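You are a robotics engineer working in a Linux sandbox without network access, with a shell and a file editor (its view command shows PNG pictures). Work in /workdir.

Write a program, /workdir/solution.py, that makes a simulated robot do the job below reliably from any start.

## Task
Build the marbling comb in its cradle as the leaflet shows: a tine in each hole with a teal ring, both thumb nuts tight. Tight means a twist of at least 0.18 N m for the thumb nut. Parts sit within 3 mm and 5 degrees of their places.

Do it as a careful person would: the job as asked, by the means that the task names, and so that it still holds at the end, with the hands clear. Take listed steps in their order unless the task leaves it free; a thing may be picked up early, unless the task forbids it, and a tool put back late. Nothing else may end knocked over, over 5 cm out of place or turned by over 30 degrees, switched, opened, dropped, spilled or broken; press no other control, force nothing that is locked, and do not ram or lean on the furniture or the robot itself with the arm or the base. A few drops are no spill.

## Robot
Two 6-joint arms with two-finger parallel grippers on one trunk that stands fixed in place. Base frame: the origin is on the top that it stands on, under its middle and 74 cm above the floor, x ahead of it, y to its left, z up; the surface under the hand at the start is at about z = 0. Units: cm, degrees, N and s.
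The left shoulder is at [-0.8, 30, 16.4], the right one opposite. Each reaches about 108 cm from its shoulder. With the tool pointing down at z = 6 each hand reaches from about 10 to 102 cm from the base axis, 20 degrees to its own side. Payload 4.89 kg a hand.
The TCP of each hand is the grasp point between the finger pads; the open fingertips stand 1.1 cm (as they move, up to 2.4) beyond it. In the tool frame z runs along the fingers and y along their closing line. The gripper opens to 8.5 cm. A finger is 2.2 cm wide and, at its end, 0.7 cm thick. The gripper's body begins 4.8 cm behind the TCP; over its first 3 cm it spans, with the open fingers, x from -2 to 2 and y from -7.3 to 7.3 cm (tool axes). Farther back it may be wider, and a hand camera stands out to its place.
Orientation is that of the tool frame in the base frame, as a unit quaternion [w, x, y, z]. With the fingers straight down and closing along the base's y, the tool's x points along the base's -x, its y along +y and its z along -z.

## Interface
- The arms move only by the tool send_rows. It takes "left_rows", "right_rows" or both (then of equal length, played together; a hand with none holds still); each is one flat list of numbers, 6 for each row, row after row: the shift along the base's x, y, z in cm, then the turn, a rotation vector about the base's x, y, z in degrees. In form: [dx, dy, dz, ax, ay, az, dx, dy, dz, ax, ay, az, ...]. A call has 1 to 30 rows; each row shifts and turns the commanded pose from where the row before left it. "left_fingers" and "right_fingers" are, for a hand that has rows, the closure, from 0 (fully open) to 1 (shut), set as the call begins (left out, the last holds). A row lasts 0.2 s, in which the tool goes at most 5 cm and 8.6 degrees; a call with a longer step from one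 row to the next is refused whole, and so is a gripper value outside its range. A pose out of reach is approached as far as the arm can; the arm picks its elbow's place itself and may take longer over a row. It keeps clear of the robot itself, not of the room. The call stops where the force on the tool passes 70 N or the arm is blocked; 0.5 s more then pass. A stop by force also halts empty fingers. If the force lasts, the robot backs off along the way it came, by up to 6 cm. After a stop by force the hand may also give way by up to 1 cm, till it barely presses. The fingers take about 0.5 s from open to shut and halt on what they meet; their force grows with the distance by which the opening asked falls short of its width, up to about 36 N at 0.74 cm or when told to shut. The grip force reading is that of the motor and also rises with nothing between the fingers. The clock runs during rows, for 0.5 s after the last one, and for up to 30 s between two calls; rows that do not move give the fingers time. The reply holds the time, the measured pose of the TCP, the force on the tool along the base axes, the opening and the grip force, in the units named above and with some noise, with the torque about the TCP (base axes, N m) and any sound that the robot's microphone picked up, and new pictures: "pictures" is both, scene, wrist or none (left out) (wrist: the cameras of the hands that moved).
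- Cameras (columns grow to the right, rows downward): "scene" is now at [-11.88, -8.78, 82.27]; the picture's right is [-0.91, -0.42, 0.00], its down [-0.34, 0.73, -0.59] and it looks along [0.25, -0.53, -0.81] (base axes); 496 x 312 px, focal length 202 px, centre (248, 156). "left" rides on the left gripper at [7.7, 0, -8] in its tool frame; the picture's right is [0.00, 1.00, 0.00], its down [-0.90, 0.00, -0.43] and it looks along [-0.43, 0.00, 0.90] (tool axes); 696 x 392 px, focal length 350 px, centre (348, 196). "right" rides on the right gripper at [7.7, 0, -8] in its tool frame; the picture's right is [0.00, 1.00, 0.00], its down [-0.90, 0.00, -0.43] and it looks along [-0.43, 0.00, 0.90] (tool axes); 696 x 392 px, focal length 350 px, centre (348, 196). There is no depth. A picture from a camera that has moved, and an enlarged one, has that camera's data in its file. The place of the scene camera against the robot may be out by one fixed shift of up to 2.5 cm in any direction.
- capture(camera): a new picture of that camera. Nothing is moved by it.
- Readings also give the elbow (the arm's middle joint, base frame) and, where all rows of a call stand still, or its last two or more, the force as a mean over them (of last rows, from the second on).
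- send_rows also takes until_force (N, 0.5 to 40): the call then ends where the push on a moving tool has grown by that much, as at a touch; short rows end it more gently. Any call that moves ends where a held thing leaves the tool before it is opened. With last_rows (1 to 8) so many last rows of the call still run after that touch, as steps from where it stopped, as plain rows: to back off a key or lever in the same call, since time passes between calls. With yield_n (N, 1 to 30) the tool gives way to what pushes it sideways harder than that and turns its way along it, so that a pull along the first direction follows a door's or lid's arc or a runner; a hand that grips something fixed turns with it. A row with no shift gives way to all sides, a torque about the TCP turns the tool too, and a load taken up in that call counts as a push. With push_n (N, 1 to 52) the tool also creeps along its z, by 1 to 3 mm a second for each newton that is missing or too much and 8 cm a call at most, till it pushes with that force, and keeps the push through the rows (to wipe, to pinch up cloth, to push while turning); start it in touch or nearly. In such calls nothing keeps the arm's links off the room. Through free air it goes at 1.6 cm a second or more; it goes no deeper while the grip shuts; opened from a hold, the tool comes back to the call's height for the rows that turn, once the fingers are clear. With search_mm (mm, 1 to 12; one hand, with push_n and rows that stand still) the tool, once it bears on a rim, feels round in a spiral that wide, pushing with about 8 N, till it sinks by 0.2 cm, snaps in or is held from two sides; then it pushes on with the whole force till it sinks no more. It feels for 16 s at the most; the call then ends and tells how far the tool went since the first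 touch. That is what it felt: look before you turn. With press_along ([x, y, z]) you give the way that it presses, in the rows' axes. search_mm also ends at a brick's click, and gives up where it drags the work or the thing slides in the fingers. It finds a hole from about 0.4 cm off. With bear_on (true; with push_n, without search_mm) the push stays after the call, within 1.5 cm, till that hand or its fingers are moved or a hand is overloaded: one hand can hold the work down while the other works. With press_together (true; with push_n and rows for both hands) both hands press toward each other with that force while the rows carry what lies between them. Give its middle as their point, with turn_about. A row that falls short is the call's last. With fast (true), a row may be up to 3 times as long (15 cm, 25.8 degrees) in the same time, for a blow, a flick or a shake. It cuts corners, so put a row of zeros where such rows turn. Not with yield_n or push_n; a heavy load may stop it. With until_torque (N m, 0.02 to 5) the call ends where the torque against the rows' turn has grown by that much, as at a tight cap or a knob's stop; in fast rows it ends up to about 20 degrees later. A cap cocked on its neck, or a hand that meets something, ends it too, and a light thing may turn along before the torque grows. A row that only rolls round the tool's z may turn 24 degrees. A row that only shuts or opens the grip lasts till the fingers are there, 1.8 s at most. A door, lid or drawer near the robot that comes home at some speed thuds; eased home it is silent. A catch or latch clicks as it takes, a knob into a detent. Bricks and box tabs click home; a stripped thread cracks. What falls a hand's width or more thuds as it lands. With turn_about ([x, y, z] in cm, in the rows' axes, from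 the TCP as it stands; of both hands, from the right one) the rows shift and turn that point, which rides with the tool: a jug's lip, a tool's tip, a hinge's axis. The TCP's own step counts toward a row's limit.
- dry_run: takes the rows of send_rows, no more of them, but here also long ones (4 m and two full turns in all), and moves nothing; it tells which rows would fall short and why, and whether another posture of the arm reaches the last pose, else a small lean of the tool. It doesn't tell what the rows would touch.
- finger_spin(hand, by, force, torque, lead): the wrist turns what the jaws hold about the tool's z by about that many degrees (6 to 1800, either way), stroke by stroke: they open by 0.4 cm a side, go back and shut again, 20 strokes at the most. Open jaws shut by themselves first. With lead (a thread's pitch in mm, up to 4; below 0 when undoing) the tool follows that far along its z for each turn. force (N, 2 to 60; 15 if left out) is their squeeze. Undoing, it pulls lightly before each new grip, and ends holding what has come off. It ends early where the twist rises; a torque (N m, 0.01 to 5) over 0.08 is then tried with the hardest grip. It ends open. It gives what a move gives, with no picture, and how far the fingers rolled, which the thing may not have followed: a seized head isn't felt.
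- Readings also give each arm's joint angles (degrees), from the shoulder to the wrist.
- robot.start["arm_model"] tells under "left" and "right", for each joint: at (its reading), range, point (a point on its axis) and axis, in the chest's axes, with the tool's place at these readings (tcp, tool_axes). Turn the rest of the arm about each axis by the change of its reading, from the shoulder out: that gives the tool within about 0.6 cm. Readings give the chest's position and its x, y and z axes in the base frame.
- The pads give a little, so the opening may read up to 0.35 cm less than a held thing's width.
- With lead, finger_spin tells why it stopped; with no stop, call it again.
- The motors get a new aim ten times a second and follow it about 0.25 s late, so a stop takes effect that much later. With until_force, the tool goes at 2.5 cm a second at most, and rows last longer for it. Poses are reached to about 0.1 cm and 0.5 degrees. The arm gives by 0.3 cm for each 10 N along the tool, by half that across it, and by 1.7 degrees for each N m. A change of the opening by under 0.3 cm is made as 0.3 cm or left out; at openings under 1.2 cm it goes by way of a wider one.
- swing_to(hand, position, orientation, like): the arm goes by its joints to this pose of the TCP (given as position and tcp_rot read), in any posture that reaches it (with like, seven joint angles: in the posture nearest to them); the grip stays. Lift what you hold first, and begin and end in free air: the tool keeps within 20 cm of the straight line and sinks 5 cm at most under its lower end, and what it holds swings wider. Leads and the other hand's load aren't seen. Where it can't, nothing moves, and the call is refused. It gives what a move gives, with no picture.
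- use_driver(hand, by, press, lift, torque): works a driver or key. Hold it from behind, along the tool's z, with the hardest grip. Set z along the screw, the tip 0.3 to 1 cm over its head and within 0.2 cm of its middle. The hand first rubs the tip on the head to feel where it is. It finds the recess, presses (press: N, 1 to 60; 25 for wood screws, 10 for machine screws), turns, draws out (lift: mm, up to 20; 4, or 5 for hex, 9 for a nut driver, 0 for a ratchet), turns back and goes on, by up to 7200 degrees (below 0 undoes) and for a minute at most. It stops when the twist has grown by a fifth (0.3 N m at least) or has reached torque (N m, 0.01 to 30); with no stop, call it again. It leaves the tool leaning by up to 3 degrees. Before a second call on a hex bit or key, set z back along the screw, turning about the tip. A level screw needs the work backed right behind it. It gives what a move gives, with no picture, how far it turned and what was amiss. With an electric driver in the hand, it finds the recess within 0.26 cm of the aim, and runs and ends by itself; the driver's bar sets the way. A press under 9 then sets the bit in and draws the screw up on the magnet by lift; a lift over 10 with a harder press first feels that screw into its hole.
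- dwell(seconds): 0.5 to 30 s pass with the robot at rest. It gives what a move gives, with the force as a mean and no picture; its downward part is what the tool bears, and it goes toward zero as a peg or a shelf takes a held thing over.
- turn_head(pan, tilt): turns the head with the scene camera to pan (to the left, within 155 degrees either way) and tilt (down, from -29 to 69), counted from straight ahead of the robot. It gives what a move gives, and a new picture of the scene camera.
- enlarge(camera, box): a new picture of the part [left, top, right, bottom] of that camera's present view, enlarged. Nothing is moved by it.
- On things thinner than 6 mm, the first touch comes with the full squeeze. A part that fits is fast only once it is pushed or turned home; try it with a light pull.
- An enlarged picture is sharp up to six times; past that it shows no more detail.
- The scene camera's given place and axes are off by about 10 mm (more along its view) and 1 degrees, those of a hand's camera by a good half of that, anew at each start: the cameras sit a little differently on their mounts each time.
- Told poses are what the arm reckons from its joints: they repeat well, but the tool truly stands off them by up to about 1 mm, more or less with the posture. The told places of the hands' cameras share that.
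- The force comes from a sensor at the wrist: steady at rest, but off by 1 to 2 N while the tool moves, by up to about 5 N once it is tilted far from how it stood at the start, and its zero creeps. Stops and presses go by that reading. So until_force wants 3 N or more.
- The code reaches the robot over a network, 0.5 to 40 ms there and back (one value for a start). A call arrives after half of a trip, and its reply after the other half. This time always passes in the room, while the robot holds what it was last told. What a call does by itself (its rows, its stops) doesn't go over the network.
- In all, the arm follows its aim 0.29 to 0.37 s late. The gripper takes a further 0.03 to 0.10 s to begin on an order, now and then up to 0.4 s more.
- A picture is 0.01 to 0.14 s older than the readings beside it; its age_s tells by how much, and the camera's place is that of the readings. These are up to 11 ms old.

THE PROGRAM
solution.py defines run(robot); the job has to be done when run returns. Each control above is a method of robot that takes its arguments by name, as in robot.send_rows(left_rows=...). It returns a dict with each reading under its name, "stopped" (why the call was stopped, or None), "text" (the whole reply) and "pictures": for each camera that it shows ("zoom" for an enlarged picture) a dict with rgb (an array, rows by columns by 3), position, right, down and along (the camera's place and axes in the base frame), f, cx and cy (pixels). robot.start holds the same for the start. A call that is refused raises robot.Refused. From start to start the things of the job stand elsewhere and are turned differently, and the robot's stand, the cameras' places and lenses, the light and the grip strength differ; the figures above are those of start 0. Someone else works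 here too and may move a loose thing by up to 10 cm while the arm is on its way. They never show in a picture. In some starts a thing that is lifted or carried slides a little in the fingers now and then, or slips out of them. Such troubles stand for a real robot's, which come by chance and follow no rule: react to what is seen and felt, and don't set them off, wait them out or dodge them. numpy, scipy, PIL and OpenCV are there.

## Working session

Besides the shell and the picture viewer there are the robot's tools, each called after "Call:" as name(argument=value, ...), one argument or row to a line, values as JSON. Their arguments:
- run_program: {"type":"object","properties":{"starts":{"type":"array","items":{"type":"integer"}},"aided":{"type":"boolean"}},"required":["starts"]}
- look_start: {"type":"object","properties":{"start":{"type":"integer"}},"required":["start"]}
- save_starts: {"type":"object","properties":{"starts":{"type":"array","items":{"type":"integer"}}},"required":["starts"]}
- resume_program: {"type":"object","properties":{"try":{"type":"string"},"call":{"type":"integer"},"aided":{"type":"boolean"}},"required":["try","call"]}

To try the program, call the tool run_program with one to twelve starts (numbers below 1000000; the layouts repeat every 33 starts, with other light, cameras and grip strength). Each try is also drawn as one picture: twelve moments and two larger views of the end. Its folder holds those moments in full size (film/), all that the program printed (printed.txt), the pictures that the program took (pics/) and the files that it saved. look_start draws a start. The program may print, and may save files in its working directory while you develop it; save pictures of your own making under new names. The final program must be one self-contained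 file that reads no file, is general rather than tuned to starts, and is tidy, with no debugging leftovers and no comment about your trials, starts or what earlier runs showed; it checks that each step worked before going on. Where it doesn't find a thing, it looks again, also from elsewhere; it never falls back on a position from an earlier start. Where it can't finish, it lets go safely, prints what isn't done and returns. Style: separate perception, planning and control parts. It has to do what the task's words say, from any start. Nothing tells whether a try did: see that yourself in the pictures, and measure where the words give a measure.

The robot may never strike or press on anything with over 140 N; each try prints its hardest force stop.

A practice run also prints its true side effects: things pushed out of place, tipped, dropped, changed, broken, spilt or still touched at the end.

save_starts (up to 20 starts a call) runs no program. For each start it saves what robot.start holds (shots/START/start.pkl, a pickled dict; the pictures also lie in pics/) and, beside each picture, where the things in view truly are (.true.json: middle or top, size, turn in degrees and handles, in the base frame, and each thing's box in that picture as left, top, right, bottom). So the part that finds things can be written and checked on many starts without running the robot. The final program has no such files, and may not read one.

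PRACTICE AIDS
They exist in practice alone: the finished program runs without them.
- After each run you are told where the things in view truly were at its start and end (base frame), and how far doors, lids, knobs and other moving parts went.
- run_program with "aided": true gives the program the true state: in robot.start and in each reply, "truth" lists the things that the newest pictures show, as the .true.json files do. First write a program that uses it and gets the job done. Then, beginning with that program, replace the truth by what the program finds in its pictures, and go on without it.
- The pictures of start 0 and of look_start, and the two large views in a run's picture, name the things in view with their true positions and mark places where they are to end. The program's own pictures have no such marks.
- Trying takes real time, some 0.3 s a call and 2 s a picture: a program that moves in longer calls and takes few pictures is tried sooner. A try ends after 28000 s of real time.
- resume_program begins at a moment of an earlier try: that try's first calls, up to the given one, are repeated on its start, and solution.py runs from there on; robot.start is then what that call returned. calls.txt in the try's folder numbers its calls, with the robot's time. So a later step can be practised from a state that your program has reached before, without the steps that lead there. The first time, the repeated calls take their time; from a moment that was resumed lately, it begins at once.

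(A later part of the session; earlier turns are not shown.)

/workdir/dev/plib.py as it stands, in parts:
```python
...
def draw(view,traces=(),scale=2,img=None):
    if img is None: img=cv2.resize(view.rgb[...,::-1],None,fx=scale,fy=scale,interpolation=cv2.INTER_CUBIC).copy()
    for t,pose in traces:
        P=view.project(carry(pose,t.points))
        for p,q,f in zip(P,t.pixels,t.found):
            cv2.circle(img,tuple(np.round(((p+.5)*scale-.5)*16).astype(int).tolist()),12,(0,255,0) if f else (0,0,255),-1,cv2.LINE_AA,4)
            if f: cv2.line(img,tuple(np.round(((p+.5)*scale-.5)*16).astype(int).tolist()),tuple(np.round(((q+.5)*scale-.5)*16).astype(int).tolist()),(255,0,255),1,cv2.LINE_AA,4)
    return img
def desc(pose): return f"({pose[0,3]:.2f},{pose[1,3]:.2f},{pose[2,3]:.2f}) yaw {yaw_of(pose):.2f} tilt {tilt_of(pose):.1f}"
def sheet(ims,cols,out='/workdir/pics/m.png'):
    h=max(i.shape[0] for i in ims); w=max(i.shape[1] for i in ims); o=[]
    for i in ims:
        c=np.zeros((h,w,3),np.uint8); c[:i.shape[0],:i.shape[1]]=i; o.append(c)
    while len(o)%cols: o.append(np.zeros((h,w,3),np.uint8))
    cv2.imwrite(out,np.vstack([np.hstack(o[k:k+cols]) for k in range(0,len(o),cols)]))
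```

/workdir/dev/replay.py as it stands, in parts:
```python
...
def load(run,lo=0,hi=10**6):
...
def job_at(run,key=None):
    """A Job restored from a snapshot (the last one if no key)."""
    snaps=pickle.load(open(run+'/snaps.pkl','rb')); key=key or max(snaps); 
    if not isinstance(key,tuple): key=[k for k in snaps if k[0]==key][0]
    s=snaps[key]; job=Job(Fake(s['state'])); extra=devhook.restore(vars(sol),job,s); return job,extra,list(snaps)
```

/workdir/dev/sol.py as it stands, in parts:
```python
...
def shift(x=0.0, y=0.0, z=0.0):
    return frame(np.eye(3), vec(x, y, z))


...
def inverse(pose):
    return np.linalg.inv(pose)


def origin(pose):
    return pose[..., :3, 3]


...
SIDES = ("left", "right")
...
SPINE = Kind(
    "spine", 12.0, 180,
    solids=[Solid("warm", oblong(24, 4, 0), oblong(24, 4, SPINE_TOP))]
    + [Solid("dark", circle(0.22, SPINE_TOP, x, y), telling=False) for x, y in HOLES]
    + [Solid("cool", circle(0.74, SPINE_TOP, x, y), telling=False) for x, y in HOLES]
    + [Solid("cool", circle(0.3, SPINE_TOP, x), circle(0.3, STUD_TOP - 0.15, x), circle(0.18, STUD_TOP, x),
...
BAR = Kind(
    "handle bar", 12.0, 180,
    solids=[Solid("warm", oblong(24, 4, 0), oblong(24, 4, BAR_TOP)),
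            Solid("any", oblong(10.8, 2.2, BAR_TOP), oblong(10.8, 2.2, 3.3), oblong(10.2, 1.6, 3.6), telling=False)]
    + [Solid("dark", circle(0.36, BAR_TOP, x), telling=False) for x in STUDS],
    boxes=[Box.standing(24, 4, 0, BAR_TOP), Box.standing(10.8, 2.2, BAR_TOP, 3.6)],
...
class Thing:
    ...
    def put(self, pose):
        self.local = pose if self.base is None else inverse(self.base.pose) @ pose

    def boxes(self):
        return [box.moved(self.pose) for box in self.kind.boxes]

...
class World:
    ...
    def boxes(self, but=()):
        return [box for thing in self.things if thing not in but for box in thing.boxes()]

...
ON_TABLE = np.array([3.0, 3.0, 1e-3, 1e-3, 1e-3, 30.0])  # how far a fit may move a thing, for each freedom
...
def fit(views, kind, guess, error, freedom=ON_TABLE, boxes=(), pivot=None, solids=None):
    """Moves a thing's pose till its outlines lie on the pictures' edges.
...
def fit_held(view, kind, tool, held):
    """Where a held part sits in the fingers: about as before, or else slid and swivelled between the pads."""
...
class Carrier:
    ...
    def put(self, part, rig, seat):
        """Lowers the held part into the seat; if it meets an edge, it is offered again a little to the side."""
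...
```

```bash
cd /workdir/runs; grep -n "##" 040_start103/trace.txt | grep -v "mount" | cut -c1-190 | awk '/lowered/{l++; if(l>3) next} !/lowered|held|base/{l=0} {print}' | grep -v "held\|base" | head -150
```

```text
48:## 74 carry spine left 0 0.6 [ 27.1 -16.1   0. ] [ 20.5 -36.    4.8]
50:##    refit spine 1.0 0.78 [-0.02 -0.   -0.    0.   -0.   -0.01]
53:##    refit spine 1.0 0.76 [-0.01 -0.01 -0.    0.   -0.   -0.01]
65:## Trying again, as TEST DROP spine at [ 28. -31.  13.].
74:##    lead [ 31.  -25.    0.7] 0.82
83:##    laid 1.25 118 0.26 90 True 1.0 1.0
84:##    located [ 30.04 -25.8    2.73] 118.3
91:## 142 carry spine right 1 0.5 [ 29.6 -25.4   3.1] [ 28.  -14.6   1.4]
93:##    refit spine 1.0 0.84 [ 0.03 -0.02  0.   -0.   -0.    0.01]
96:##    refit spine 0.73 0.74 [-1.5 -1.5  0.  -0.   0.  -0. ]
97:## Trying again, as the spine is not where it was.
103:##    lead [ 30.  -26.    0.7] 0.92
112:##    laid 1.02 62 0.39 90 True 0.88 0.96
113:##    located [ 30.05 -25.85   2.81] 61.5
117:## 168 carry spine right 1 0.1 [ 30.5 -26.3   2.5] [ 28.  -14.6   1.4]
119:##    refit spine 1.0 0.84 [-0.04 -0.    0.    0.    0.   -0.22]
122:##    refit spine 0.73 0.77 [ 0.98  0.96 -0.    0.    0.    0.01]
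123:## Trying again, as the spine is not where it was.
135:##    lead [ 28.  -24.    5.5] 0.88
144:##    laid 1.28 118 0.21 90 True 1.0 1.0
145:##    located [ 30.06 -25.82   2.71] 118.1
151:## 216 carry spine right 1 0.5 [ 29.6 -25.4   3. ] [ 28.  -14.6   1.4]
153:##    refit spine 1.0 0.84 [-0.01 -0.01  0.   -0.   -0.   -0.03]
156:##    refit spine 0.72 0.74 [-1.55 -1.57  0.   -0.    0.    0.03]
157:## Trying again, as the spine is not where it was.
163:##    lead [ 30.  -26.    0.7] 0.91
172:##    laid 0.94 118 0.34 90 False 0.72 0.98
173:##    located [ 30.12 -25.79   3.17] 117.7
177:## 241 carry spine right 1 0.1 [ 29.7 -25.4   3.5] [ 28.  -14.6   1.4]
179:##    refit spine 1.0 0.82 [ 0.45  0.13 -0.   -0.   -0.   -0.28]
182:##    refit spine 1.0 0.77 [-0.68 -0.7  -0.   -0.   -0.    0.03]
199:##    lowered 0.0 0.0 0.32 [-1.  -1.6  2.9]
203:##    refit spine 0.1 0.81 [ 0.99 -0.44 -0.    0.    0.    3.02]
204:##    lies False
208:##    lead [ 29.  -16.    0.7] 1.05
217:##    laid 1.23 0 1.22 0 False 0.98 0.99
218:##    located [ 28.56 -15.6    0.7 ] 0.0
224:## 298 carry spine left 0 0.8 [ 28.6 -15.6   0. ] [ 20.5 -36.    4.8]
226:##    refit spine 1.0 0.78 [ 0.03 -0.06 -0.    0.    0.   -0.  ]
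229:##    refit spine 1.0 0.76 [ 0.03  0.02  0.    0.   -0.    0.01]
241:## Trying again, as TEST DROP spine at [ 29. -28.  13.].
247:##    lead [ 29.  -22.    1.7] 1.17
256:##    laid 1.2 0 1.19 0 False 0.97 0.99
257:##    located [ 29.71 -21.71   0.7 ] 0.0
261:## 336 carry spine left 0 0.6 [ 29.7 -21.7   0. ] [ 20.5 -36.    4.8]
263:##    refit spine 1.0 0.78 [-0.02  0.03  0.    0.    0.   -0.  ]
266:##    refit spine 1.0 0.76 [-0.03  0.01 -0.   -0.   -0.    0.01]
289:##    lowered 0.0 0.0 0.02 [0.  0.  2.1]
294:##    seated 1.0 0.77 [ 0.01  0.02 -0.    0.16 -0.1   0.12] [-0.01  0.02  0.03  0.03  0.02 -0.03]
302:## 382 carry handle bar right 0 2.5 [ 53.1 -68.3   0. ] [ 20.5 -36.    6.2]
304:##    refit handle bar 1.0 0.74 [ 0.12  0.03  0.   -0.    0.    0.14]
307:##    refit handle bar 1.0 0.71 [ 0.01  0.04  0.   -0.    0.   -0.01]
319:## Trying again, as TEST DROP handle bar at [ 39. -55.  32.].
331:##    lead [ 46.  -73.    0.6] 0.7
340:##    laid 0.98 2 1.18 0 False 0.93 0.8
341:##    located [ 45.84 -72.92   0.6 ] 0.0
345:## 436 carry handle bar right 0 1.9 [ 45.8 -72.9   0. ] [ 20.5 -36.    6.2]
347:##    refit handle bar 1.0 0.74 [ 0.06  0.15  0.   -0.    0.    0.11]
350:##    refit handle bar 1.0 0.71 [-0.04  0.02  0.   -0.    0.    0.01]
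362:## Trying again, as TEST DROP handle bar at [ 32. -41.  22.].
378:##    lead [ 36.  -40.    1.6] 0.68
387:##    laid 1.12 110 0.15 90 False 0.89 0.87
388:##    located [ 35.05 -40.11   2.18] 110.5
393:## 510 carry handle bar right 1 0.1 [ 34.5 -40.3   2.4] [ 28.  -16.6   1.4]
395:##    refit handle bar 0.83 0.61 [-0.04  0.01 -0.   -0.    0.    0.09]
398:##    refit handle bar 0.74 0.53 [ 0.03 -0.02 -0.   -0.    0.   -0.01]
414:##    lowered 0.0 0.0 0.04 [-1.1 -1.2  3.3]
418:##    refit handle bar 0.1 0.62 [-0.06  0.09  0.   -0.   -0.    1.86]
419:##    lies False
423:##    lead [ 28.  -17.    0.6] 0.73
432:##    laid 0.0 16 1.24 0 False 0.99 0.92
433:##    located [ 28.07 -16.85   0.6 ] 0.0
440:## 568 carry handle bar left 0 0.5 [ 28.1 -16.9   0. ] [ 20.5 -36.    6.2]
442:##    refit handle bar 1.0 0.78 [ 0.08 -0.    0.   -0.    0.    0.02]
445:##    refit handle bar 0.72 0.77 [ 0.09  0.02 -0.   -0.    0.   -0.03]
468:##    lowered 0.0 0.0 3.27 [-0.1 -0.6  2.6]
479:##    lowered 0.16 0.0 3.26 [ 0.  -0.6  1.9]
490:##    lowered -0.16 0.0 3.27 [-0.1 -0.9  1.7]
599:## Trying again, as the handle bar does not go into its place.
615:##    lowered 0.0 0.0 -0.06 [-0.4 -1.1  2.4]
624:##    lead [ 30.  -34.    0.6] 0.73
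633:##    laid 1.21 1 1.14 0 False 0.93 0.75
634:##    located [ 29.97 -34.58   0.6 ] 0.0
638:## 755 carry handle bar left 0 0.3 [ 30.  -34.6   0. ] [ 20.5 -36.    6.2]
640:##    refit handle bar 1.0 0.78 [ 0.01  0.06  0.   -0.    0.   -0.03]
643:##    refit handle bar 0.49 0.78 [ 0.01 -0.21  0.    0.    0.    0.03]
663:##    lowered 0.0 0.0 3.35 [-0.4 -0.6  1.3]
674:##    lowered 0.16 0.0 3.29 [-0.5 -0.1  2.2]
685:##    lowered -0.16 0.0 3.26 [-0.1  0.4  0.3]
794:## Trying again, as the handle bar does not go into its place.
810:##    lowered 0.0 0.0 -0.04 [-0.2  0.8  3.3]
819:##    lead [ 30.  -34.    0.6] 0.72
828:##    laid 1.23 1 1.22 0 False 1.0 0.76
829:##    located [ 30.06 -34.64   0.6 ] 0.0
833:## 940 carry handle bar left 0 1.8 [ 30.1 -34.6   0. ] [ 20.5 -36.    6.2]
835:##    refit handle bar 1.0 0.72 [-0.04 -0.04 -0.    0.    0.    0.01]
838:##    refit handle bar 0.53 0.7 [ 0.01 -0.18 -0.    0.    0.    0.  ]
861:##    lowered 0.0 0.0 3.44 [-0.5  1.   0.8]
872:##    lowered 0.16 0.0 -0.04 [0.3 0.5 3.2]
877:##    seated 0.56 0.71 [-0.04 -0.21 -0.05 -0.27  0.59  0.33] [ 0.02 -0.21 -0.   -0.09 -0.21 -0.09]
882:## 988 carry thumb nut left 0 0.6 [31.5 -1.7  0. ] [ 20.5 -25.6   9. ]
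884:##    refit thumb nut 0.87 0.82 [ 0.03 -0.07  0.    0.   -0.   -0.  ]
887:##    refit thumb nut 1.0 0.84 [-0.03  0.03  0.   -0.   -0.    0.  ]
900:## Trying again, as TEST DROP thumb nut at [ 25. -20.  16.].
906:##    lead [ 31.7 -15.2   0.7] 0.74
915:##    laid 0.92 178 0.94 180 False 0.94 0.77
916:##    located [ 31.78 -15.43   0.7 ] 180.0
920:## 1049 carry thumb nut left 1 1.6 [ 31.8 -15.4   1.4] [32.  -2.9  1.3]
922:##    refit thumb nut 0.97 0.66 [-0.03  0.02  0.   -0.    0.    0.  ]
925:##    refit thumb nut 1.0 0.65 [ 0.01 -0.02  0.    0.    0.    0.  ]
940:##    lowered 0.0 0.0 0.01 [-0.8  0.9  0.1]
944:##    refit thumb nut 0.03 0.66 [-0.11 -0.41  0.    0.    0.   -0.09]
945:##    lies False
951:##    lead [31.3 -3.9  0.7] 0.84
960:##    laid 0.95 4 0.66 0 False 0.95 0.85
961:##    located [31.33 -3.99  0.87] 4.4
966:## 1102 carry thumb nut right 0 0.3 [31.3 -4.   0.2] [ 20.5 -25.6   9. ]
968:##    refit thumb nut 0.92 0.82 [ 0.02 -0.02 -0.   -0.    0.    0.  ]
971:##    refit thumb nut 0.95 0.84 [-0.03  0.01 -0.    0.   -0.    0.  ]
996:##    lowered 0.0 0.0 0.13 [-0.1  0.4  5. ]
1001:##    seated 0.7 0.82 [-0.06 -0.12 -0.07  0.06 -0.01  0.  ] [-0.06 -0.12 -0.07]
1005:## 1131 carry thumb nut right 0 2.1 [ 31.1 -53.9   0. ] [ 20.5 -46.4   9. ]
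1007:##    refit thumb nut 1.0 0.81 [-0.17 -0.06  0.   -0.    0.   -0.  ]
1010:##    refit thumb nut 1.0 0.83 [-0.03 -0.01  0.   -0.    0.   -0.  ]
1037:##    lowered 0.0 0.0 0.57 [-0.3 -0.1  1.6]
1050:##    lowered 0.16 0.0 0.01 [-1.3 -0.6  4.1]
1055:##    seated 1.0 0.75 [ 0.03 -0.    0.09  0.07 -0.03  0.  ] [ 0.03 -0.    0.09]
1056:## STOP nuts placed
1057:## END 1166.3 cpu 256
```

View /workdir/runs/040_start103/film.png

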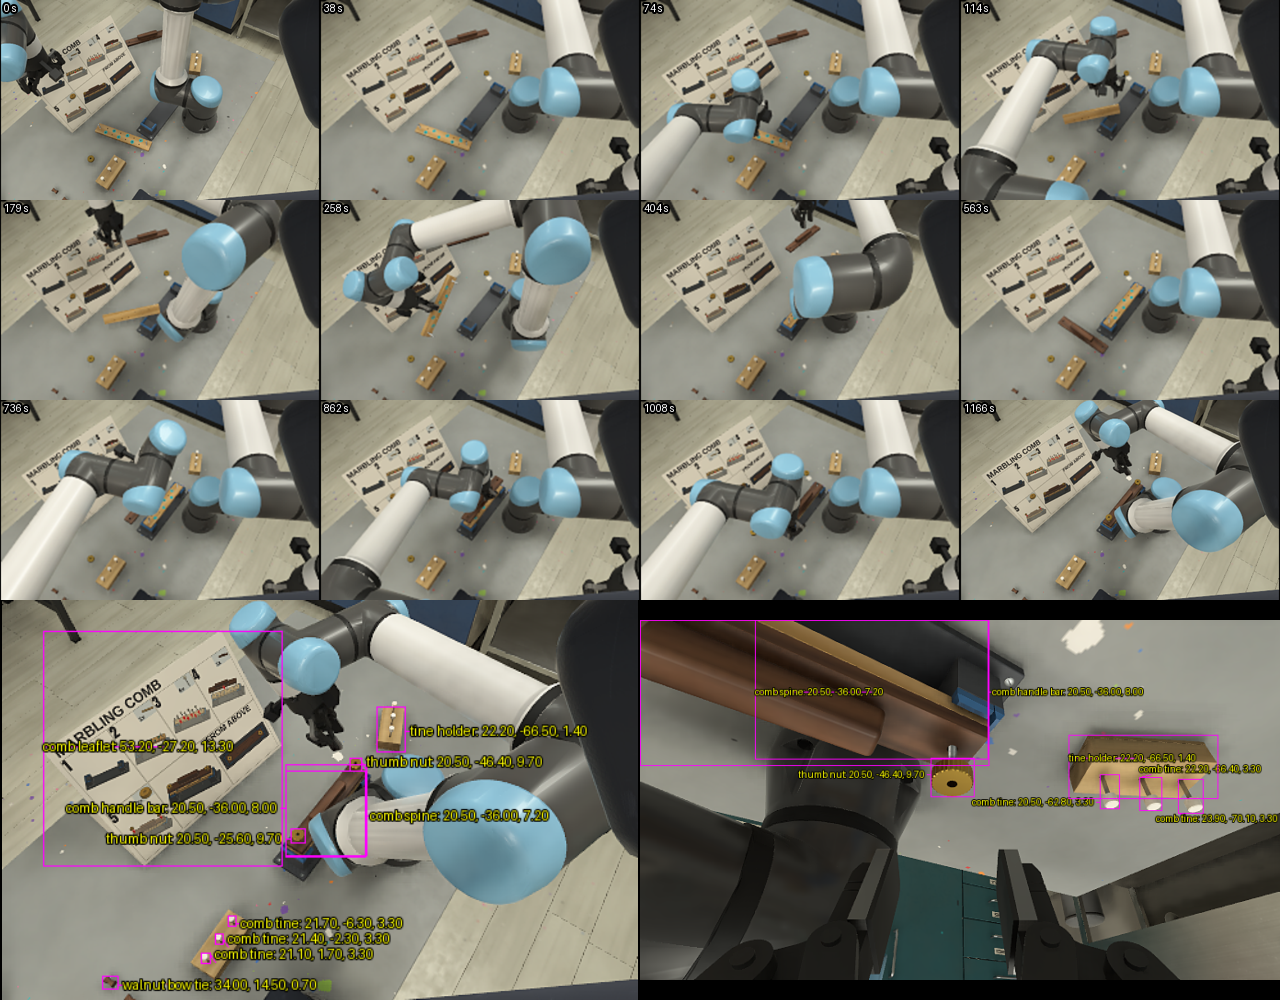

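```bash
cd /workdir/runs; sed -n '440,482p;638,664p;833,877p' 040_start103/trace.txt | cut -c1-170
```

```text
## 568 carry handle bar left 0 0.5 [ 28.1 -16.9   0. ] [ 20.5 -36.    6.2]
352 567.9 capture
##    refit handle bar 1.0 0.78 [ 0.08 -0.    0.   -0.    0.    0.02]
353 569.7 send_rows l n5 d[0.06 -0.03 -3.96 -0.0 -0.0 -0.0]  p[28.12 -16.85 9.02] F[-0.2 -0.3 0.9] T[0.04 -0.02 0.01] o4.25 g0.0 
354 569.7 capture
##    refit handle bar 0.72 0.77 [ 0.09  0.02 -0.   -0.    0.   -0.03]
355 572.5 send_rows l n6 d[0.11 0.01 -5.01 -0.0 0.0 -0.03] {'until_force': 7} p[28.27 -16.89 4.02] F[-0.3 -0.2 0.9] T[0.04 -0.04 0.01] o4.25 g0.0 
356 573.4 send_rows l n1 d[-0.04 0.05 -0.01 -0.0 0.0 -0.03]  p[28.27 -16.89 4.02] F[0.1 -0.2 1.0] T[0.03 0.02 0.02] o4.25 g0.1 
357 574.3 send_rows l n1 d[-0.04 0.05 -0.01 -0.0 0.0 -0.03]  p[28.2 -16.8 4.01] F[-0.2 -0.9 1.1] T[0.12 -0.03 0.01] o4.25 g0.0 
358 575.1 send_rows l n1 d[0.03 -0.04 -0.0 -0.0 0.0 -0.03]  p[28.2 -16.8 4.0] F[-0.1 -0.6 1.0] T[0.09 -0.01 0.01] o4.25 g0.1 
359 576.2 send_rows l n1 d[0.0 0.0 0.0 0.0 0.0 0.0] {'left_fingers': 1.0} p[28.2 -16.79 4.01] F[-0.7 -0.4 0.7] T[0.07 -0.05 0.0] o2.18 g23.6 
360 578.7 send_rows l n9 d[0.0 0.0 7.5 0.0 0.0 0.0]  p[28.21 -16.83 11.52] F[-0.3 -0.6 -0.9] T[0.1 -0.03 -0.01] o2.18 g24.4 
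361 578.7 capture
##    held 1.0 0.29 [ 0.03  0.03  0.12 -0.04  1.54  0.14]
362 578.7 dry_run
363 582.3 send_rows l n14 d[-1.65 -19.06 8.21 -1.59 -1.06 -89.81]  p[26.6 -35.9 19.76] F[-0.5 -0.3 -0.5] T[0.05 -0.05 0.02] o2.18 g24.0 
364 582.3 capture
##    held 0.62 0.29 [-0.33  0.04 -0.01  0.11 -0.16 -0.03]
##    base 1.0 0.33 [ 0.02 -0.04 -0.01 -0.02 -0.25  0.15]
365 586.5 send_rows l n6 d[-6.08 0.28 -4.56 0.14 -0.61 0.03]  p[20.55 -35.62 15.16] F[0.1 -0.3 0.0] T[0.06 0.03 0.01] o2.18 g23.8 
366 587.3 send_rows l n1 d[-0.03 0.0 0.04 -0.02 -0.13 0.02]  p[20.45 -35.65 15.2] F[0.2 -0.5 -0.5] T[0.07 0.04 0.0] o2.18 g24.0 
367 588.2 send_rows l n1 d[0.07 0.03 0.0 -0.02 0.36 0.01]  p[20.54 -35.58 15.25] F[-0.4 0.0 -0.5] T[0.0 -0.06 0.0] o2.18 g24.5 
368 588.2 capture
##    held 1.0 0.29 [-0.09 -0.01  0.02 -0.09  0.32  0.07]
369 589.2 send_rows l n1 d[-0.01 0.08 -0.03 -0.27 0.37 0.08]  p[20.5 -35.48 15.13] F[-0.1 -0.5 -0.5] T[0.07 -0.01 0.01] o2.18 g23.5 
370 590.0 send_rows l n1 d[0.03 -0.02 0.09 0.14 -0.36 0.1]  p[20.55 -35.58 15.23] F[-0.2 -0.4 -0.4] T[0.06 -0.01 -0.01] o2.18 g23.7 
371 590.9 send_rows l n1 d[-0.02 0.08 -0.01 -0.1 0.05 0.09]  p[20.58 -35.46 15.28] F[-0.6 -0.4 -0.6] T[0.06 -0.07 0.01] o2.18 g23.6 
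372 594.3 send_rows l n26 d[-0.05 -0.04 -5.11 -0.1 0.05 0.09] {'until_force': 8.0} p[20.54 -35.48 13.59] F[-0.1 -0.6 2.6] T[0.37 0.0 0.0] o2.18 g23.9 TOUCH
##    lowered 0.0 0.0 3.27 [-0.1 -0.6  2.6]
373 595.5 send_rows l n3 d[0.0 0.0 1.5 0.0 0.0 0.0]  p[20.51 -35.45 15.06] F[0.3 -0.4 -0.6] T[0.05 0.06 -0.03] o2.18 g23.7 
374 596.4 send_rows l n1 d[0.02 -0.21 0.16 -0.02 -0.04 -0.23]  p[20.49 -35.75 15.27] F[-0.1 -0.1 -0.7] T[0.01 -0.01 0.0] o2.18 g23.5 
375 597.3 send_rows l n1 d[0.04 0.09 -0.05 -0.02 -0.04 0.09]  p[20.53 -35.59 15.25] F[-0.3 -0.2 -0.6] T[0.04 -0.03 -0.01] o2.18 g23.6 
376 598.1 send_rows l n1 d[0.0 -0.07 -0.03 -0.02 -0.03 0.25]  p[20.59 -35.66 15.15] F[-0.2 -0.5 -0.8] T[0.08 -0.03 -0.01] o2.18 g24.0 
377 598.1 capture
##    held 0.98 0.29 [ 0.11 -0.01  0.    0.1   2.06  0.21]
378 599.3 send_rows l n2 d[-0.06 0.04 0.06 -2.08 -0.16 -0.18]  p[20.49 -35.67 15.25] F[-0.1 -0.6 -0.9] T[0.07 -0.01 0.0] o2.18 g24.0 
379 600.2 send_rows l n1 d[0.04 0.05 -0.04 0.11 0.1 -0.03]  p[20.57 -35.6 15.18] F[-0.1 -0.3 -0.9] T[0.03 -0.03 0.0] o2.18 g23.4 
380 601.0 send_rows l n1 d[-0.04 -0.02 0.03 0.11 0.1 -0.03]  p[20.57 -35.61 15.18] F[0.0 -0.5 -0.5] T[0.07 0.01 0.0] o2.18 g23.5 
381 604.6 send_rows l n27 d[-0.04 -0.01 -5.02 0.11 0.1 -0.03] {'until_force': 8.0} p[20.47 -35.63 13.57] F[0.0 -0.6 1.9] T[0.28 -0.01 0.0] o2.18 g24.1 TOUCH
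##    lowered 0.16 0.0 3.26 [ 0.  -0.6  1.9]
382 605.9 send_rows l n3 d[0.0 0.0 1.5 0.0 0.0 0.0]  p[20.44 -35.6 15.02] F[0.2 -0.2 -0.9] T[0.02 0.03 -0.01] o2.18 g23.9 
383 606.8 send_rows l n1 d[0.09 0.3 0.19 -0.3 -0.14 -0.02]  p[20.56 -35.28 15.31] F[-0.2 -0.5 -0.3] T[0.07 -0.02 0.01] o2.18 g23.4 
384 607.7 send_rows l n1 d[-0.03 -0.02 -0.1 0.18 0.2 0.46]  p[20.5 -35.37 15.13] F[0.1 -0.3 -0.4] T[0.05 0.02 0.01] o2.18 g23.7 
## 755 carry handle bar left 0 0.3 [ 30.  -34.6   0. ] [ 20.5 -36.    6.2]
510 755.4 capture
##    refit handle bar 1.0 0.78 [ 0.01  0.06  0.   -0.    0.   -0.03]
511 757.2 send_rows l n5 d[-0.03 0.03 -3.92 -0.0 -0.16 -0.13]  p[29.93 -34.47 9.03] F[0.0 0.0 0.6] T[-0.01 0.01 0.0] o4.25 g0.1 
512 757.2 capture
##    refit handle bar 0.49 0.78 [ 0.01 -0.21  0.    0.    0.    0.03]
513 760.0 send_rows l n6 d[0.05 -0.05 -5.02 -0.0 -0.16 -0.13] {'until_force': 7} p[29.96 -34.53 4.02] F[0.1 0.1 0.8] T[-0.01 0.04 0.0] o4.25 g0.1 
514 761.1 send_rows l n1 d[0.0 0.0 0.0 0.0 0.0 0.0] {'left_fingers': 1.0} p[29.95 -34.54 4.05] F[0.2 0.0 0.5] T[-0.04 0.02 0.0] o2.18 g23.9 
515 763.6 send_rows l n9 d[0.0 0.0 7.5 0.0 0.0 0.0]  p[29.98 -34.49 11.56] F[-0.5 0.0 -0.9] T[0.0 -0.08 -0.01] o2.18 g23.8 
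516 763.6 capture
##    held 1.0 0.28 [-0.08 -0.03  0.11  0.28  1.    0.12]
517 763.6 dry_run
518 765.4 send_rows l n5 d[-3.47 -1.39 8.2 -1.16 -0.28 0.26]  p[26.49 -35.9 19.78] F[0.0 0.0 -0.8] T[0.01 0.02 -0.01] o2.18 g23.5 
519 765.4 capture
##    held 0.59 0.29 [-0.48 -0.01  0.01  0.08  0.17 -0.09]
##    base 1.0 0.34 [-0.04 -0.05 -0.01 -0.01 -0.24  0.15]
520 769.6 send_rows l n5 d[-6.03 0.47 -4.53 -0.21 -0.28 -0.17]  p[20.55 -35.45 15.23] F[0.0 0.3 -0.3] T[-0.02 0.01 0.0] o2.18 g24.1 
521 770.5 send_rows l n1 d[-0.09 0.02 0.02 0.2 -0.03 0.31]  p[20.43 -35.41 15.22] F[-0.3 0.1 -0.8] T[-0.01 -0.04 0.0] o2.18 g23.7 
522 771.3 send_rows l n1 d[0.03 -0.02 0.03 0.2 -0.04 -0.17]  p[20.44 -35.41 15.26] F[-0.2 0.2 -0.6] T[-0.02 -0.03 0.0] o2.18 g24.1 
523 771.3 capture
##    held 1.0 0.29 [-0.11  0.04 -0.05 -0.28 -0.57 -0.13]
524 772.3 send_rows l n1 d[0.01 0.04 -0.05 0.77 0.24 -0.3]  p[20.45 -35.44 15.21] F[0.1 0.1 -0.4] T[-0.01 0.03 0.0] o2.18 g23.5 
525 773.2 send_rows l n1 d[-0.0 0.07 -0.0 -0.37 0.08 0.18]  p[20.44 -35.31 15.23] F[-0.5 0.1 -0.4] T[0.0 -0.06 0.01] o2.18 g23.9 
526 774.1 send_rows l n1 d[0.01 -0.06 -0.02 -0.37 0.08 0.18]  p[20.49 -35.39 15.18] F[-0.2 0.0 -0.7] T[0.01 -0.01 -0.01] o2.18 g23.7 
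527 777.6 send_rows l n27 d[-0.04 0.02 -5.02 0.52 -0.01 -0.3] {'until_force': 8.0} p[20.44 -35.34 13.66] F[-0.4 -0.6 1.3] T[0.14 -0.08 0.0] o2.18 g24.1 TOUCH
##    lowered 0.0 0.0 3.35 [-0.4 -0.6  1.3]
528 778.9 send_rows l n3 d[0.0 0.0 1.5 0.0 0.0 0.0]  p[20.4 -35.32 15.21] F[0.1 0.6 -1.0] T[-0.07 0.03 -0.02] o2.18 g23.9 
## 940 carry handle bar left 0 1.8 [ 30.1 -34.6   0. ] [ 20.5 -36.    6.2]
665 940.1 capture
##    refit handle bar 1.0 0.72 [-0.04 -0.04 -0.    0.    0.    0.01]
666 941.9 send_rows l n5 d[-0.0 -2.24 -3.45 0.0 0.36 0.02]  p[30.01 -31.29 8.42] F[0.0 1.2 -0.1] T[-0.16 0.05 0.0] o4.25 g0.1 
667 941.9 capture
##    refit handle bar 0.53 0.7 [ 0.01 -0.18 -0.    0.    0.    0.  ]
668 944.7 send_rows l n6 d[0.01 -2.59 -4.2 0.18 -0.13 0.08] {'until_force': 7} p[30.05 -33.86 4.19] F[-0.1 1.2 0.0] T[-0.17 0.03 0.0] o4.25 g0.1 
669 945.6 send_rows l n1 d[-0.03 -0.02 0.03 0.1 -0.21 0.1]  p[30.03 -33.88 4.29] F[0.3 1.3 -0.1] T[-0.19 0.07 -0.03] o4.25 g0.1 
670 946.5 send_rows l n1 d[-0.01 0.0 -0.07 -0.08 0.28 0.04]  p[30.03 -33.88 4.18] F[0.2 1.4 -0.1] T[-0.19 0.05 -0.01] o4.25 g0.0 
671 947.3 send_rows l n1 d[-0.01 0.0 0.04 -0.15 0.2 0.07]  p[30.04 -33.88 4.25] F[0.2 1.3 0.0] T[-0.18 0.08 -0.01] o4.25 g0.0 
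672 948.4 send_rows l n1 d[0.0 0.0 0.0 0.0 0.0 0.0] {'left_fingers': 1.0} p[30.04 -33.88 4.26] F[0.2 1.2 0.3] T[-0.2 0.04 -0.01] o2.18 g23.5 
673 950.9 send_rows l n9 d[0.0 0.0 7.5 0.0 0.0 0.0]  p[29.98 -33.87 11.73] F[0.0 0.7 -1.2] T[-0.11 0.05 -0.02] o2.18 g23.5 
674 950.9 capture
##    held 0.82 0.32 [-0.26 -0.01  0.18  0.36 -0.43 -0.21]
675 950.9 dry_run
676 952.7 send_rows l n5 d[-3.45 -1.06 8.16 0.43 -0.42 0.05]  p[26.51 -34.94 19.88] F[0.5 0.7 -1.3] T[-0.12 0.1 -0.04] o2.18 g23.3 
677 952.7 capture
##    held 0.79 0.32 [ 0.04  0.01  0.03 -0.02  0.57 -0.1 ]
##    base 1.0 0.29 [-0.03 -0.09 -0.03 -0.01 -0.1   0.22]
678 956.9 send_rows l n5 d[-6.04 -0.06 -4.48 -0.35 -0.21 0.25]  p[20.51 -35.01 15.4] F[0.3 0.7 -0.9] T[-0.09 0.07 -0.02] o2.18 g23.6 
679 957.8 send_rows l n1 d[-0.04 0.01 -0.0 0.08 0.03 0.18]  p[20.51 -35.01 15.36] F[0.4 0.8 -0.7] T[-0.07 0.09 -0.02] o2.18 g24.2 
680 958.6 send_rows l n1 d[-0.04 0.01 0.04 -0.07 0.05 -0.33]  p[20.44 -34.95 15.43] F[0.2 0.6 -0.9] T[-0.07 0.07 -0.03] o2.18 g24.1 
681 958.6 capture
##    held 0.82 0.31 [-0.02 -0.01 -0.07 -0.28 -0.44  0.07]
682 959.6 send_rows l n1 d[0.06 -0.1 -0.1 0.36 0.31 0.1]  p[20.44 -35.11 15.27] F[0.0 0.9 -1.0] T[-0.12 0.03 0.0] o2.18 g23.6 
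683 960.5 send_rows l n1 d[0.06 0.06 0.06 0.01 0.15 0.14]  p[20.53 -35.02 15.38] F[-0.1 0.8 -0.9] T[-0.1 0.02 0.01] o2.18 g23.4 
684 961.4 send_rows l n1 d[-0.03 -0.03 -0.05 -0.07 0.1 -0.35]  p[20.53 -35.03 15.35] F[0.1 1.1 -1.4] T[-0.16 0.06 -0.02] o2.18 g24.0 
685 964.4 send_rows l n25 d[-0.03 -0.02 -5.07 0.35 -0.34 0.19] {'until_force': 8.0} p[20.46 -35.1 13.87] F[-0.5 1.0 0.8] T[-0.29 0.03 0.02] o2.18 g24.0 TOUCH
##    lowered 0.0 0.0 3.44 [-0.5  1.   0.8]
686 965.7 send_rows l n3 d[0.0 0.0 1.5 0.0 0.0 0.0]  p[20.48 -35.07 15.36] F[0.2 1.1 -1.9] T[-0.22 0.09 -0.02] o2.18 g23.3 
687 966.5 send_rows l n1 d[0.02 -0.14 -0.03 -0.07 0.07 0.16]  p[20.47 -35.21 15.37] F[-0.2 1.0 -1.5] T[-0.17 0.04 0.01] o2.18 g23.4 
688 967.4 send_rows l n1 d[0.03 -0.0 -0.04 -0.07 0.1 -0.35]  p[20.46 -35.22 15.33] F[-0.2 0.9 -1.3] T[-0.14 0.04 0.01] o2.18 g23.5 
689 968.3 send_rows l n1 d[0.04 0.01 0.0 -0.07 0.07 0.16]  p[20.55 -35.19 15.28] F[0.0 1.1 -1.1] T[-0.14 0.06 -0.01] o2.18 g24.1 
690 968.3 capture
##    held 0.95 0.33 [ 0.04  0.    0.06  0.03  0.57 -0.19]
691 971.6 send_rows l n1 d[-0.06 0.02 0.11 -0.64 -0.06 0.02]  p[20.53 -35.2 15.47] F[0.1 1.2 -1.2] T[-0.16 0.07 -0.01] o2.18 g23.8 
692 972.5 send_rows l n1 d[-0.04 0.03 -0.08 0.05 -0.23 -0.02]  p[20.49 -35.1 15.3] F[0.1 0.7 -1.3] T[-0.11 0.06 -0.01] o2.18 g23.3 
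693 973.4 send_rows l n1 d[-0.0 -0.07 0.09 0.05 -0.23 -0.02]  p[20.47 -35.22 15.43] F[-0.1 0.9 -1.4] T[-0.15 0.03 0.0] o2.18 g23.6 
694 979.0 send_rows l n25 d[0.02 0.05 -5.09 -0.23 0.2 0.03] {'until_force': 8.0} p[20.46 -35.21 10.45] F[0.3 0.5 3.2] T[0.05 0.11 0.0] o2.18 g23.1 
##    lowered 0.16 0.0 -0.04 [0.3 0.5 3.2]
695 980.1 send_rows l n1 d[0.0 0.0 0.0 0.0 0.0 0.0] {'left_fingers': 0.51} p[20.46 -35.22 10.35] F[-0.1 0.9 -0.1] T[-0.14 0.03 0.01] o4.25 g0.1 
696 982.6 send_rows l n9 d[-0.02 4.78 7.62 0.0 0.0 0.0]  p[20.5 -30.33 17.95] F[-0.2 1.1 -0.7] T[-0.2 0.03 0.01] o4.25 g0.1 
697 982.6 capture
##    base 0.0 0.0 [ 0.11  0.03 -0.05  0.06  0.02  0.12]
##    seated 0.56 0.71 [-0.04 -0.21 -0.05 -0.27  0.59  0.33] [ 0.02 -0.21 -0.   -0.09 -0.21 -0.09]
```

```bash
cd /workdir/dev; cat > t54.py <<'E'
from replay import *
run='/workdir/runs/040_start103'; ims=[]
job,(part,),keys=job_at(run,[k for k in job_at(run)[2] if k[1]=='carry' and 495<k[0]<510][0]); body,views,truth=load(run,509,524)
for s in SIDES: body.mounts[s][:]=job.body.mounts[s]
for v in views[:2]:
    f=fit([v],BAR,part.pose,0.6,ON_TABLE,job.world.boxes(but=[part])); print(desc(f.pose),f.shown); part.put(f.pose) if v is views[0] else 0
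    ims.append(draw(v,[(f.traces[0],f.pose)],1.3))
held=inverse(shift(*np.array([29.95,-34.54,4.05])-origin(views[1].tool))@views[1].tool)@part.pose
for v in views[2:]:
    f=fit_held(v,BAR,v.tool,held); held=inverse(v.tool)@f.pose; print(f.shown,origin(held)); ims.append(draw(v,[(f.traces[0],f.pose)],1.3))
print([t for t in views[0].state['truth'] if 'bar' in t['name']])
sheet(ims,2)
E
python3 t54.py
```

```text
(29.98,-34.52,0.00) yaw 89.87 tilt 0.0 1.0
(29.99,-34.72,0.00) yaw 89.90 tilt 0.0 0.49137931034482757
1.0 [-0.061 -0.004  4.161]
0.5869565217391305 [-0.541 -0.013  4.171]
1.0 [-0.65   0.025  4.122]
[{'name': 'comb handle bar', 'centre': [29.9, -34.6, 1.8], 'size': [24.0, 4.0, 3.6], 'yaw': -90.0, 'tilt': 0, 'foot_top_z': [0.0, 3.6]}]
```

View /workdir/pics/m.png

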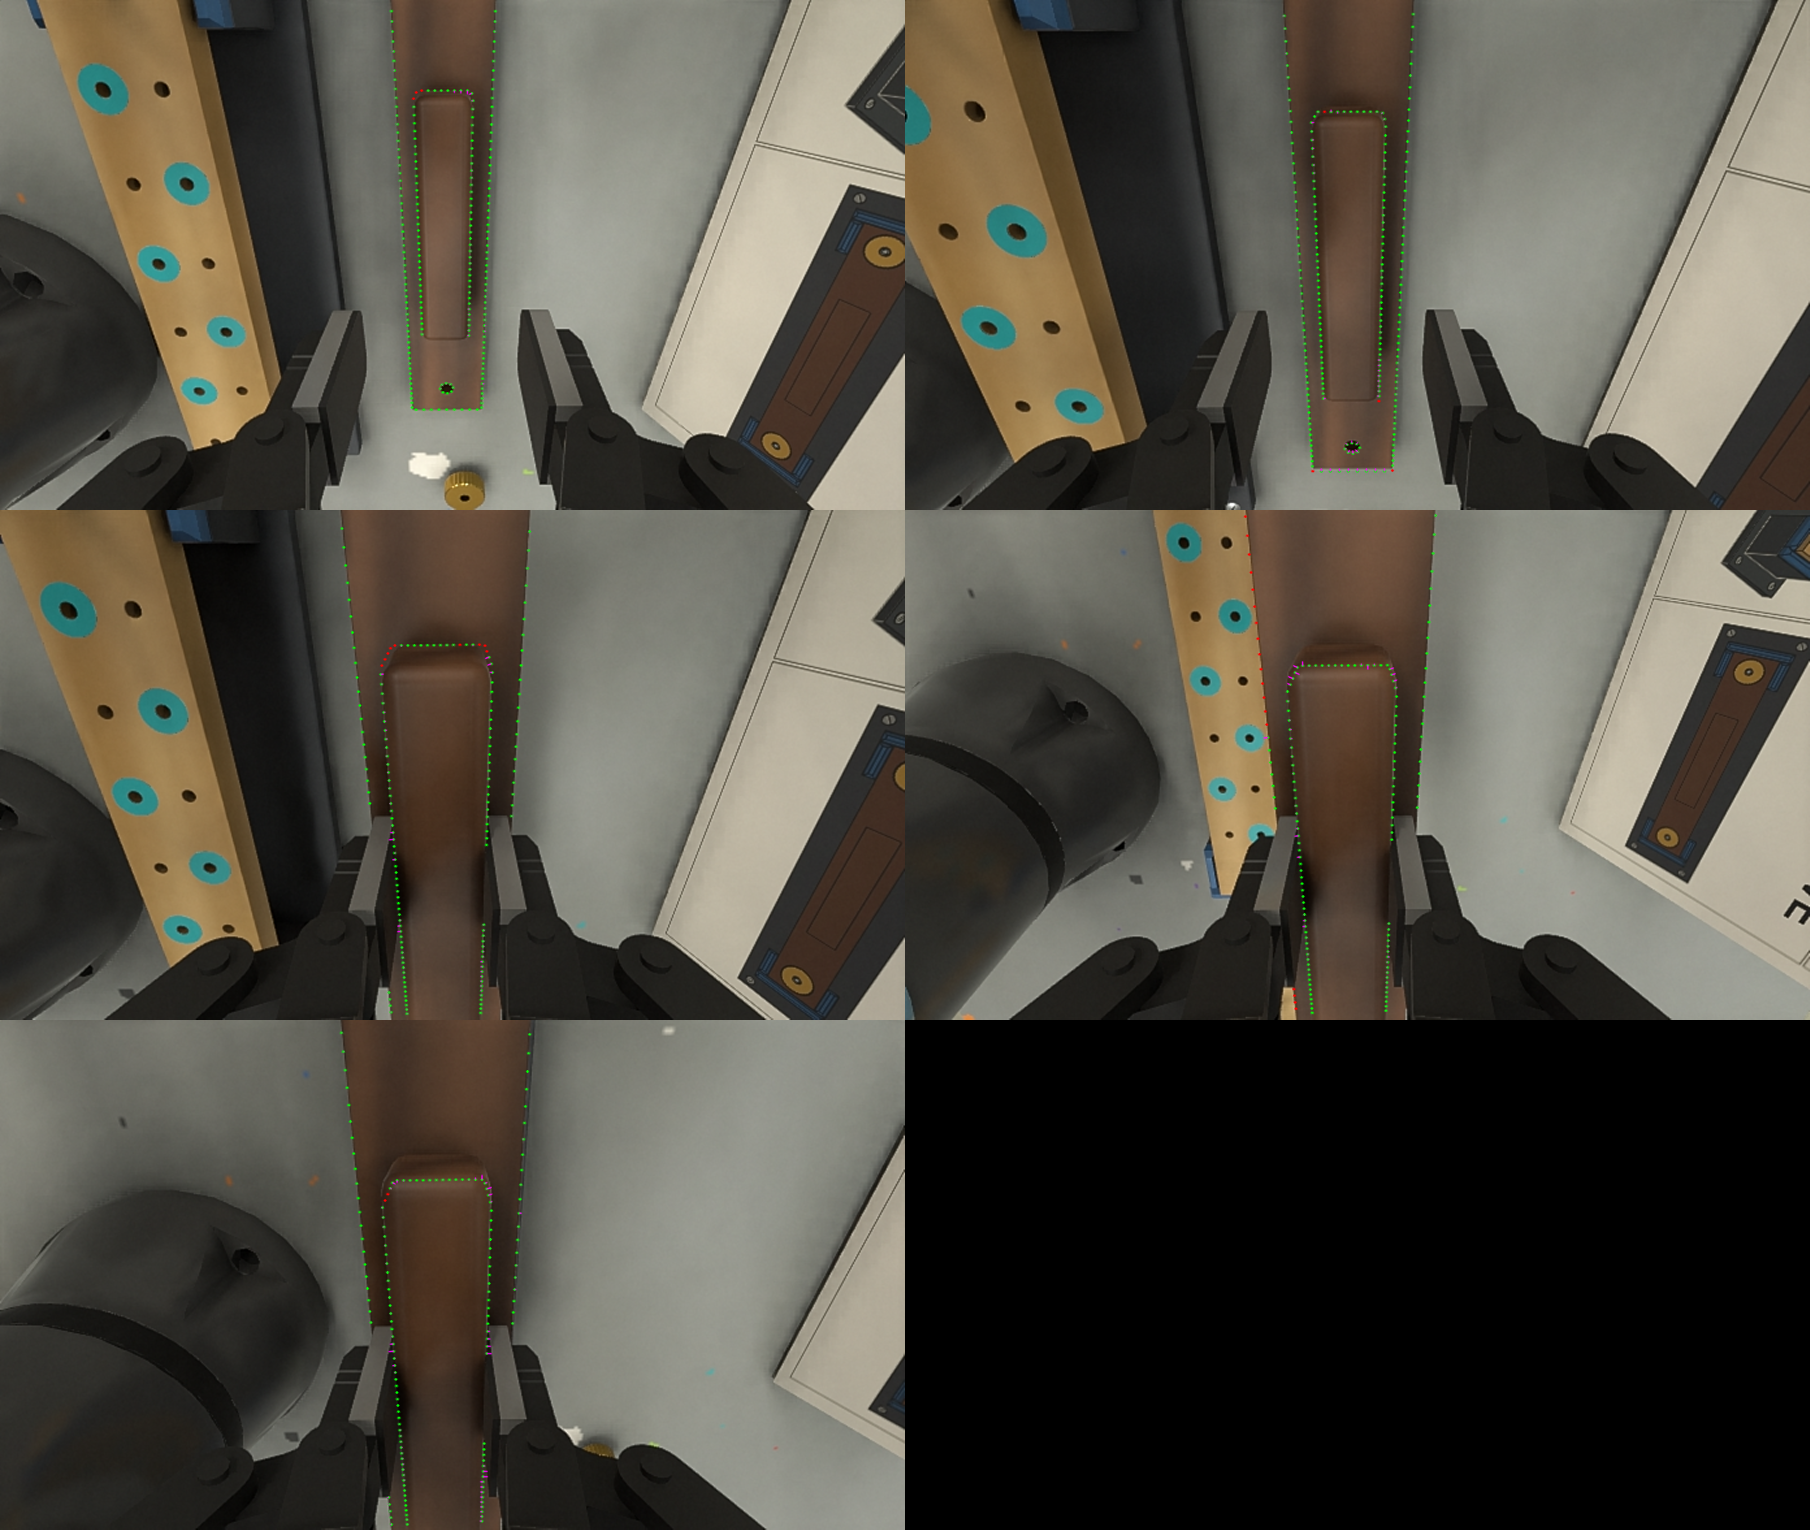

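```bash
cd /workdir/dev; sed -n '91,97p;177,183p' ../runs/040_start103/trace.txt | cut -c1-100; cat > t55.py <<'E'
from replay import *
run='/workdir/runs/040_start103'; ims=[]
keys=[k for k in job_at(run)[2] if k[1]=='carry']
for key in keys[1:3]:
    job,(part,),_=job_at(run,key); body,views,truth=load(run,key[0],key[0]+14)
    for s in SIDES: body.mounts[s][:]=job.body.mounts[s]
    for v in views[:2]:
        f=fit([v],SPINE,part.pose,0.6,ON_TABLE,job.world.boxes(but=[part])); print(desc(f.pose),f.shown); part.put(f.pose) if v is views[0] else 0
        ims.append(draw(v,[(f.traces[0],f.pose)],1.3))
    print([t for t in views[0].state['truth'] if 'spine' in t['name']])
sheet(ims,2)
E
python3 t55.py
```

```text
## 142 carry spine right 1 0.5 [ 29.6 -25.4   3.1] [ 28.  -14.6   1.4]
76 142.4 capture
##    refit spine 1.0 0.84 [ 0.03 -0.02  0.   -0.   -0.    0.01]
77 144.2 send_rows r n5 d[-1.44 1.18 -3.54 0.08 -0.05 0.06]  p[32.96 -28.1 9.55] F[1.1 0.1 1.1] T[-0
78 144.2 capture
##    refit spine 0.73 0.74 [-1.5 -1.5  0.  -0.   0.  -0. ]
## Trying again, as the spine is not where it was.
## 241 carry spine right 1 0.1 [ 29.7 -25.4   3.5] [ 28.  -14.6   1.4]
141 241.2 capture
##    refit spine 1.0 0.82 [ 0.45  0.13 -0.   -0.   -0.   -0.28]
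142 243.0 send_rows r n5 d[-1.04 1.33 -3.55 -0.12 0.04 -0.35]  p[33.39 -27.96 10.04] F[0.8 0.1 0.5] 
143 243.0 capture
##    refit spine 1.0 0.77 [-0.68 -0.7  -0.   -0.   -0.    0.03]
144 245.9 send_rows r n6 d[-2.52 0.78 -4.44 -0.08 -0.17 0.16] {'until_force': 7} p[30.82 -27.19 5.56
(29.63,-25.38,3.06) yaw 46.24 tilt 118.3 1.0
(28.13,-26.88,3.06) yaw 46.24 tilt 118.3 0.7272727272727273
[{'name': 'comb spine', 'centre': [31.0, -26.9, 1.9], 'size': [24.0, 4.0, 4.8], 'yaw': 46.0, 'tilt': 119, 'foot_top_z': [-1.6, 5.4]}]
(30.44,-26.29,2.47) yaw 46.02 tilt 61.5 1.0
(31.43,-25.33,2.47) yaw 46.03 tilt 61.5 0.7272727272727273
[{'name': 'comb spine', 'centre': [31.0, -26.9, 1.9], 'size': [24.0, 4.0, 4.8], 'yaw': 46.0, 'tilt': 119, 'foot_top_z': [-1.6, 5.4]}]
```

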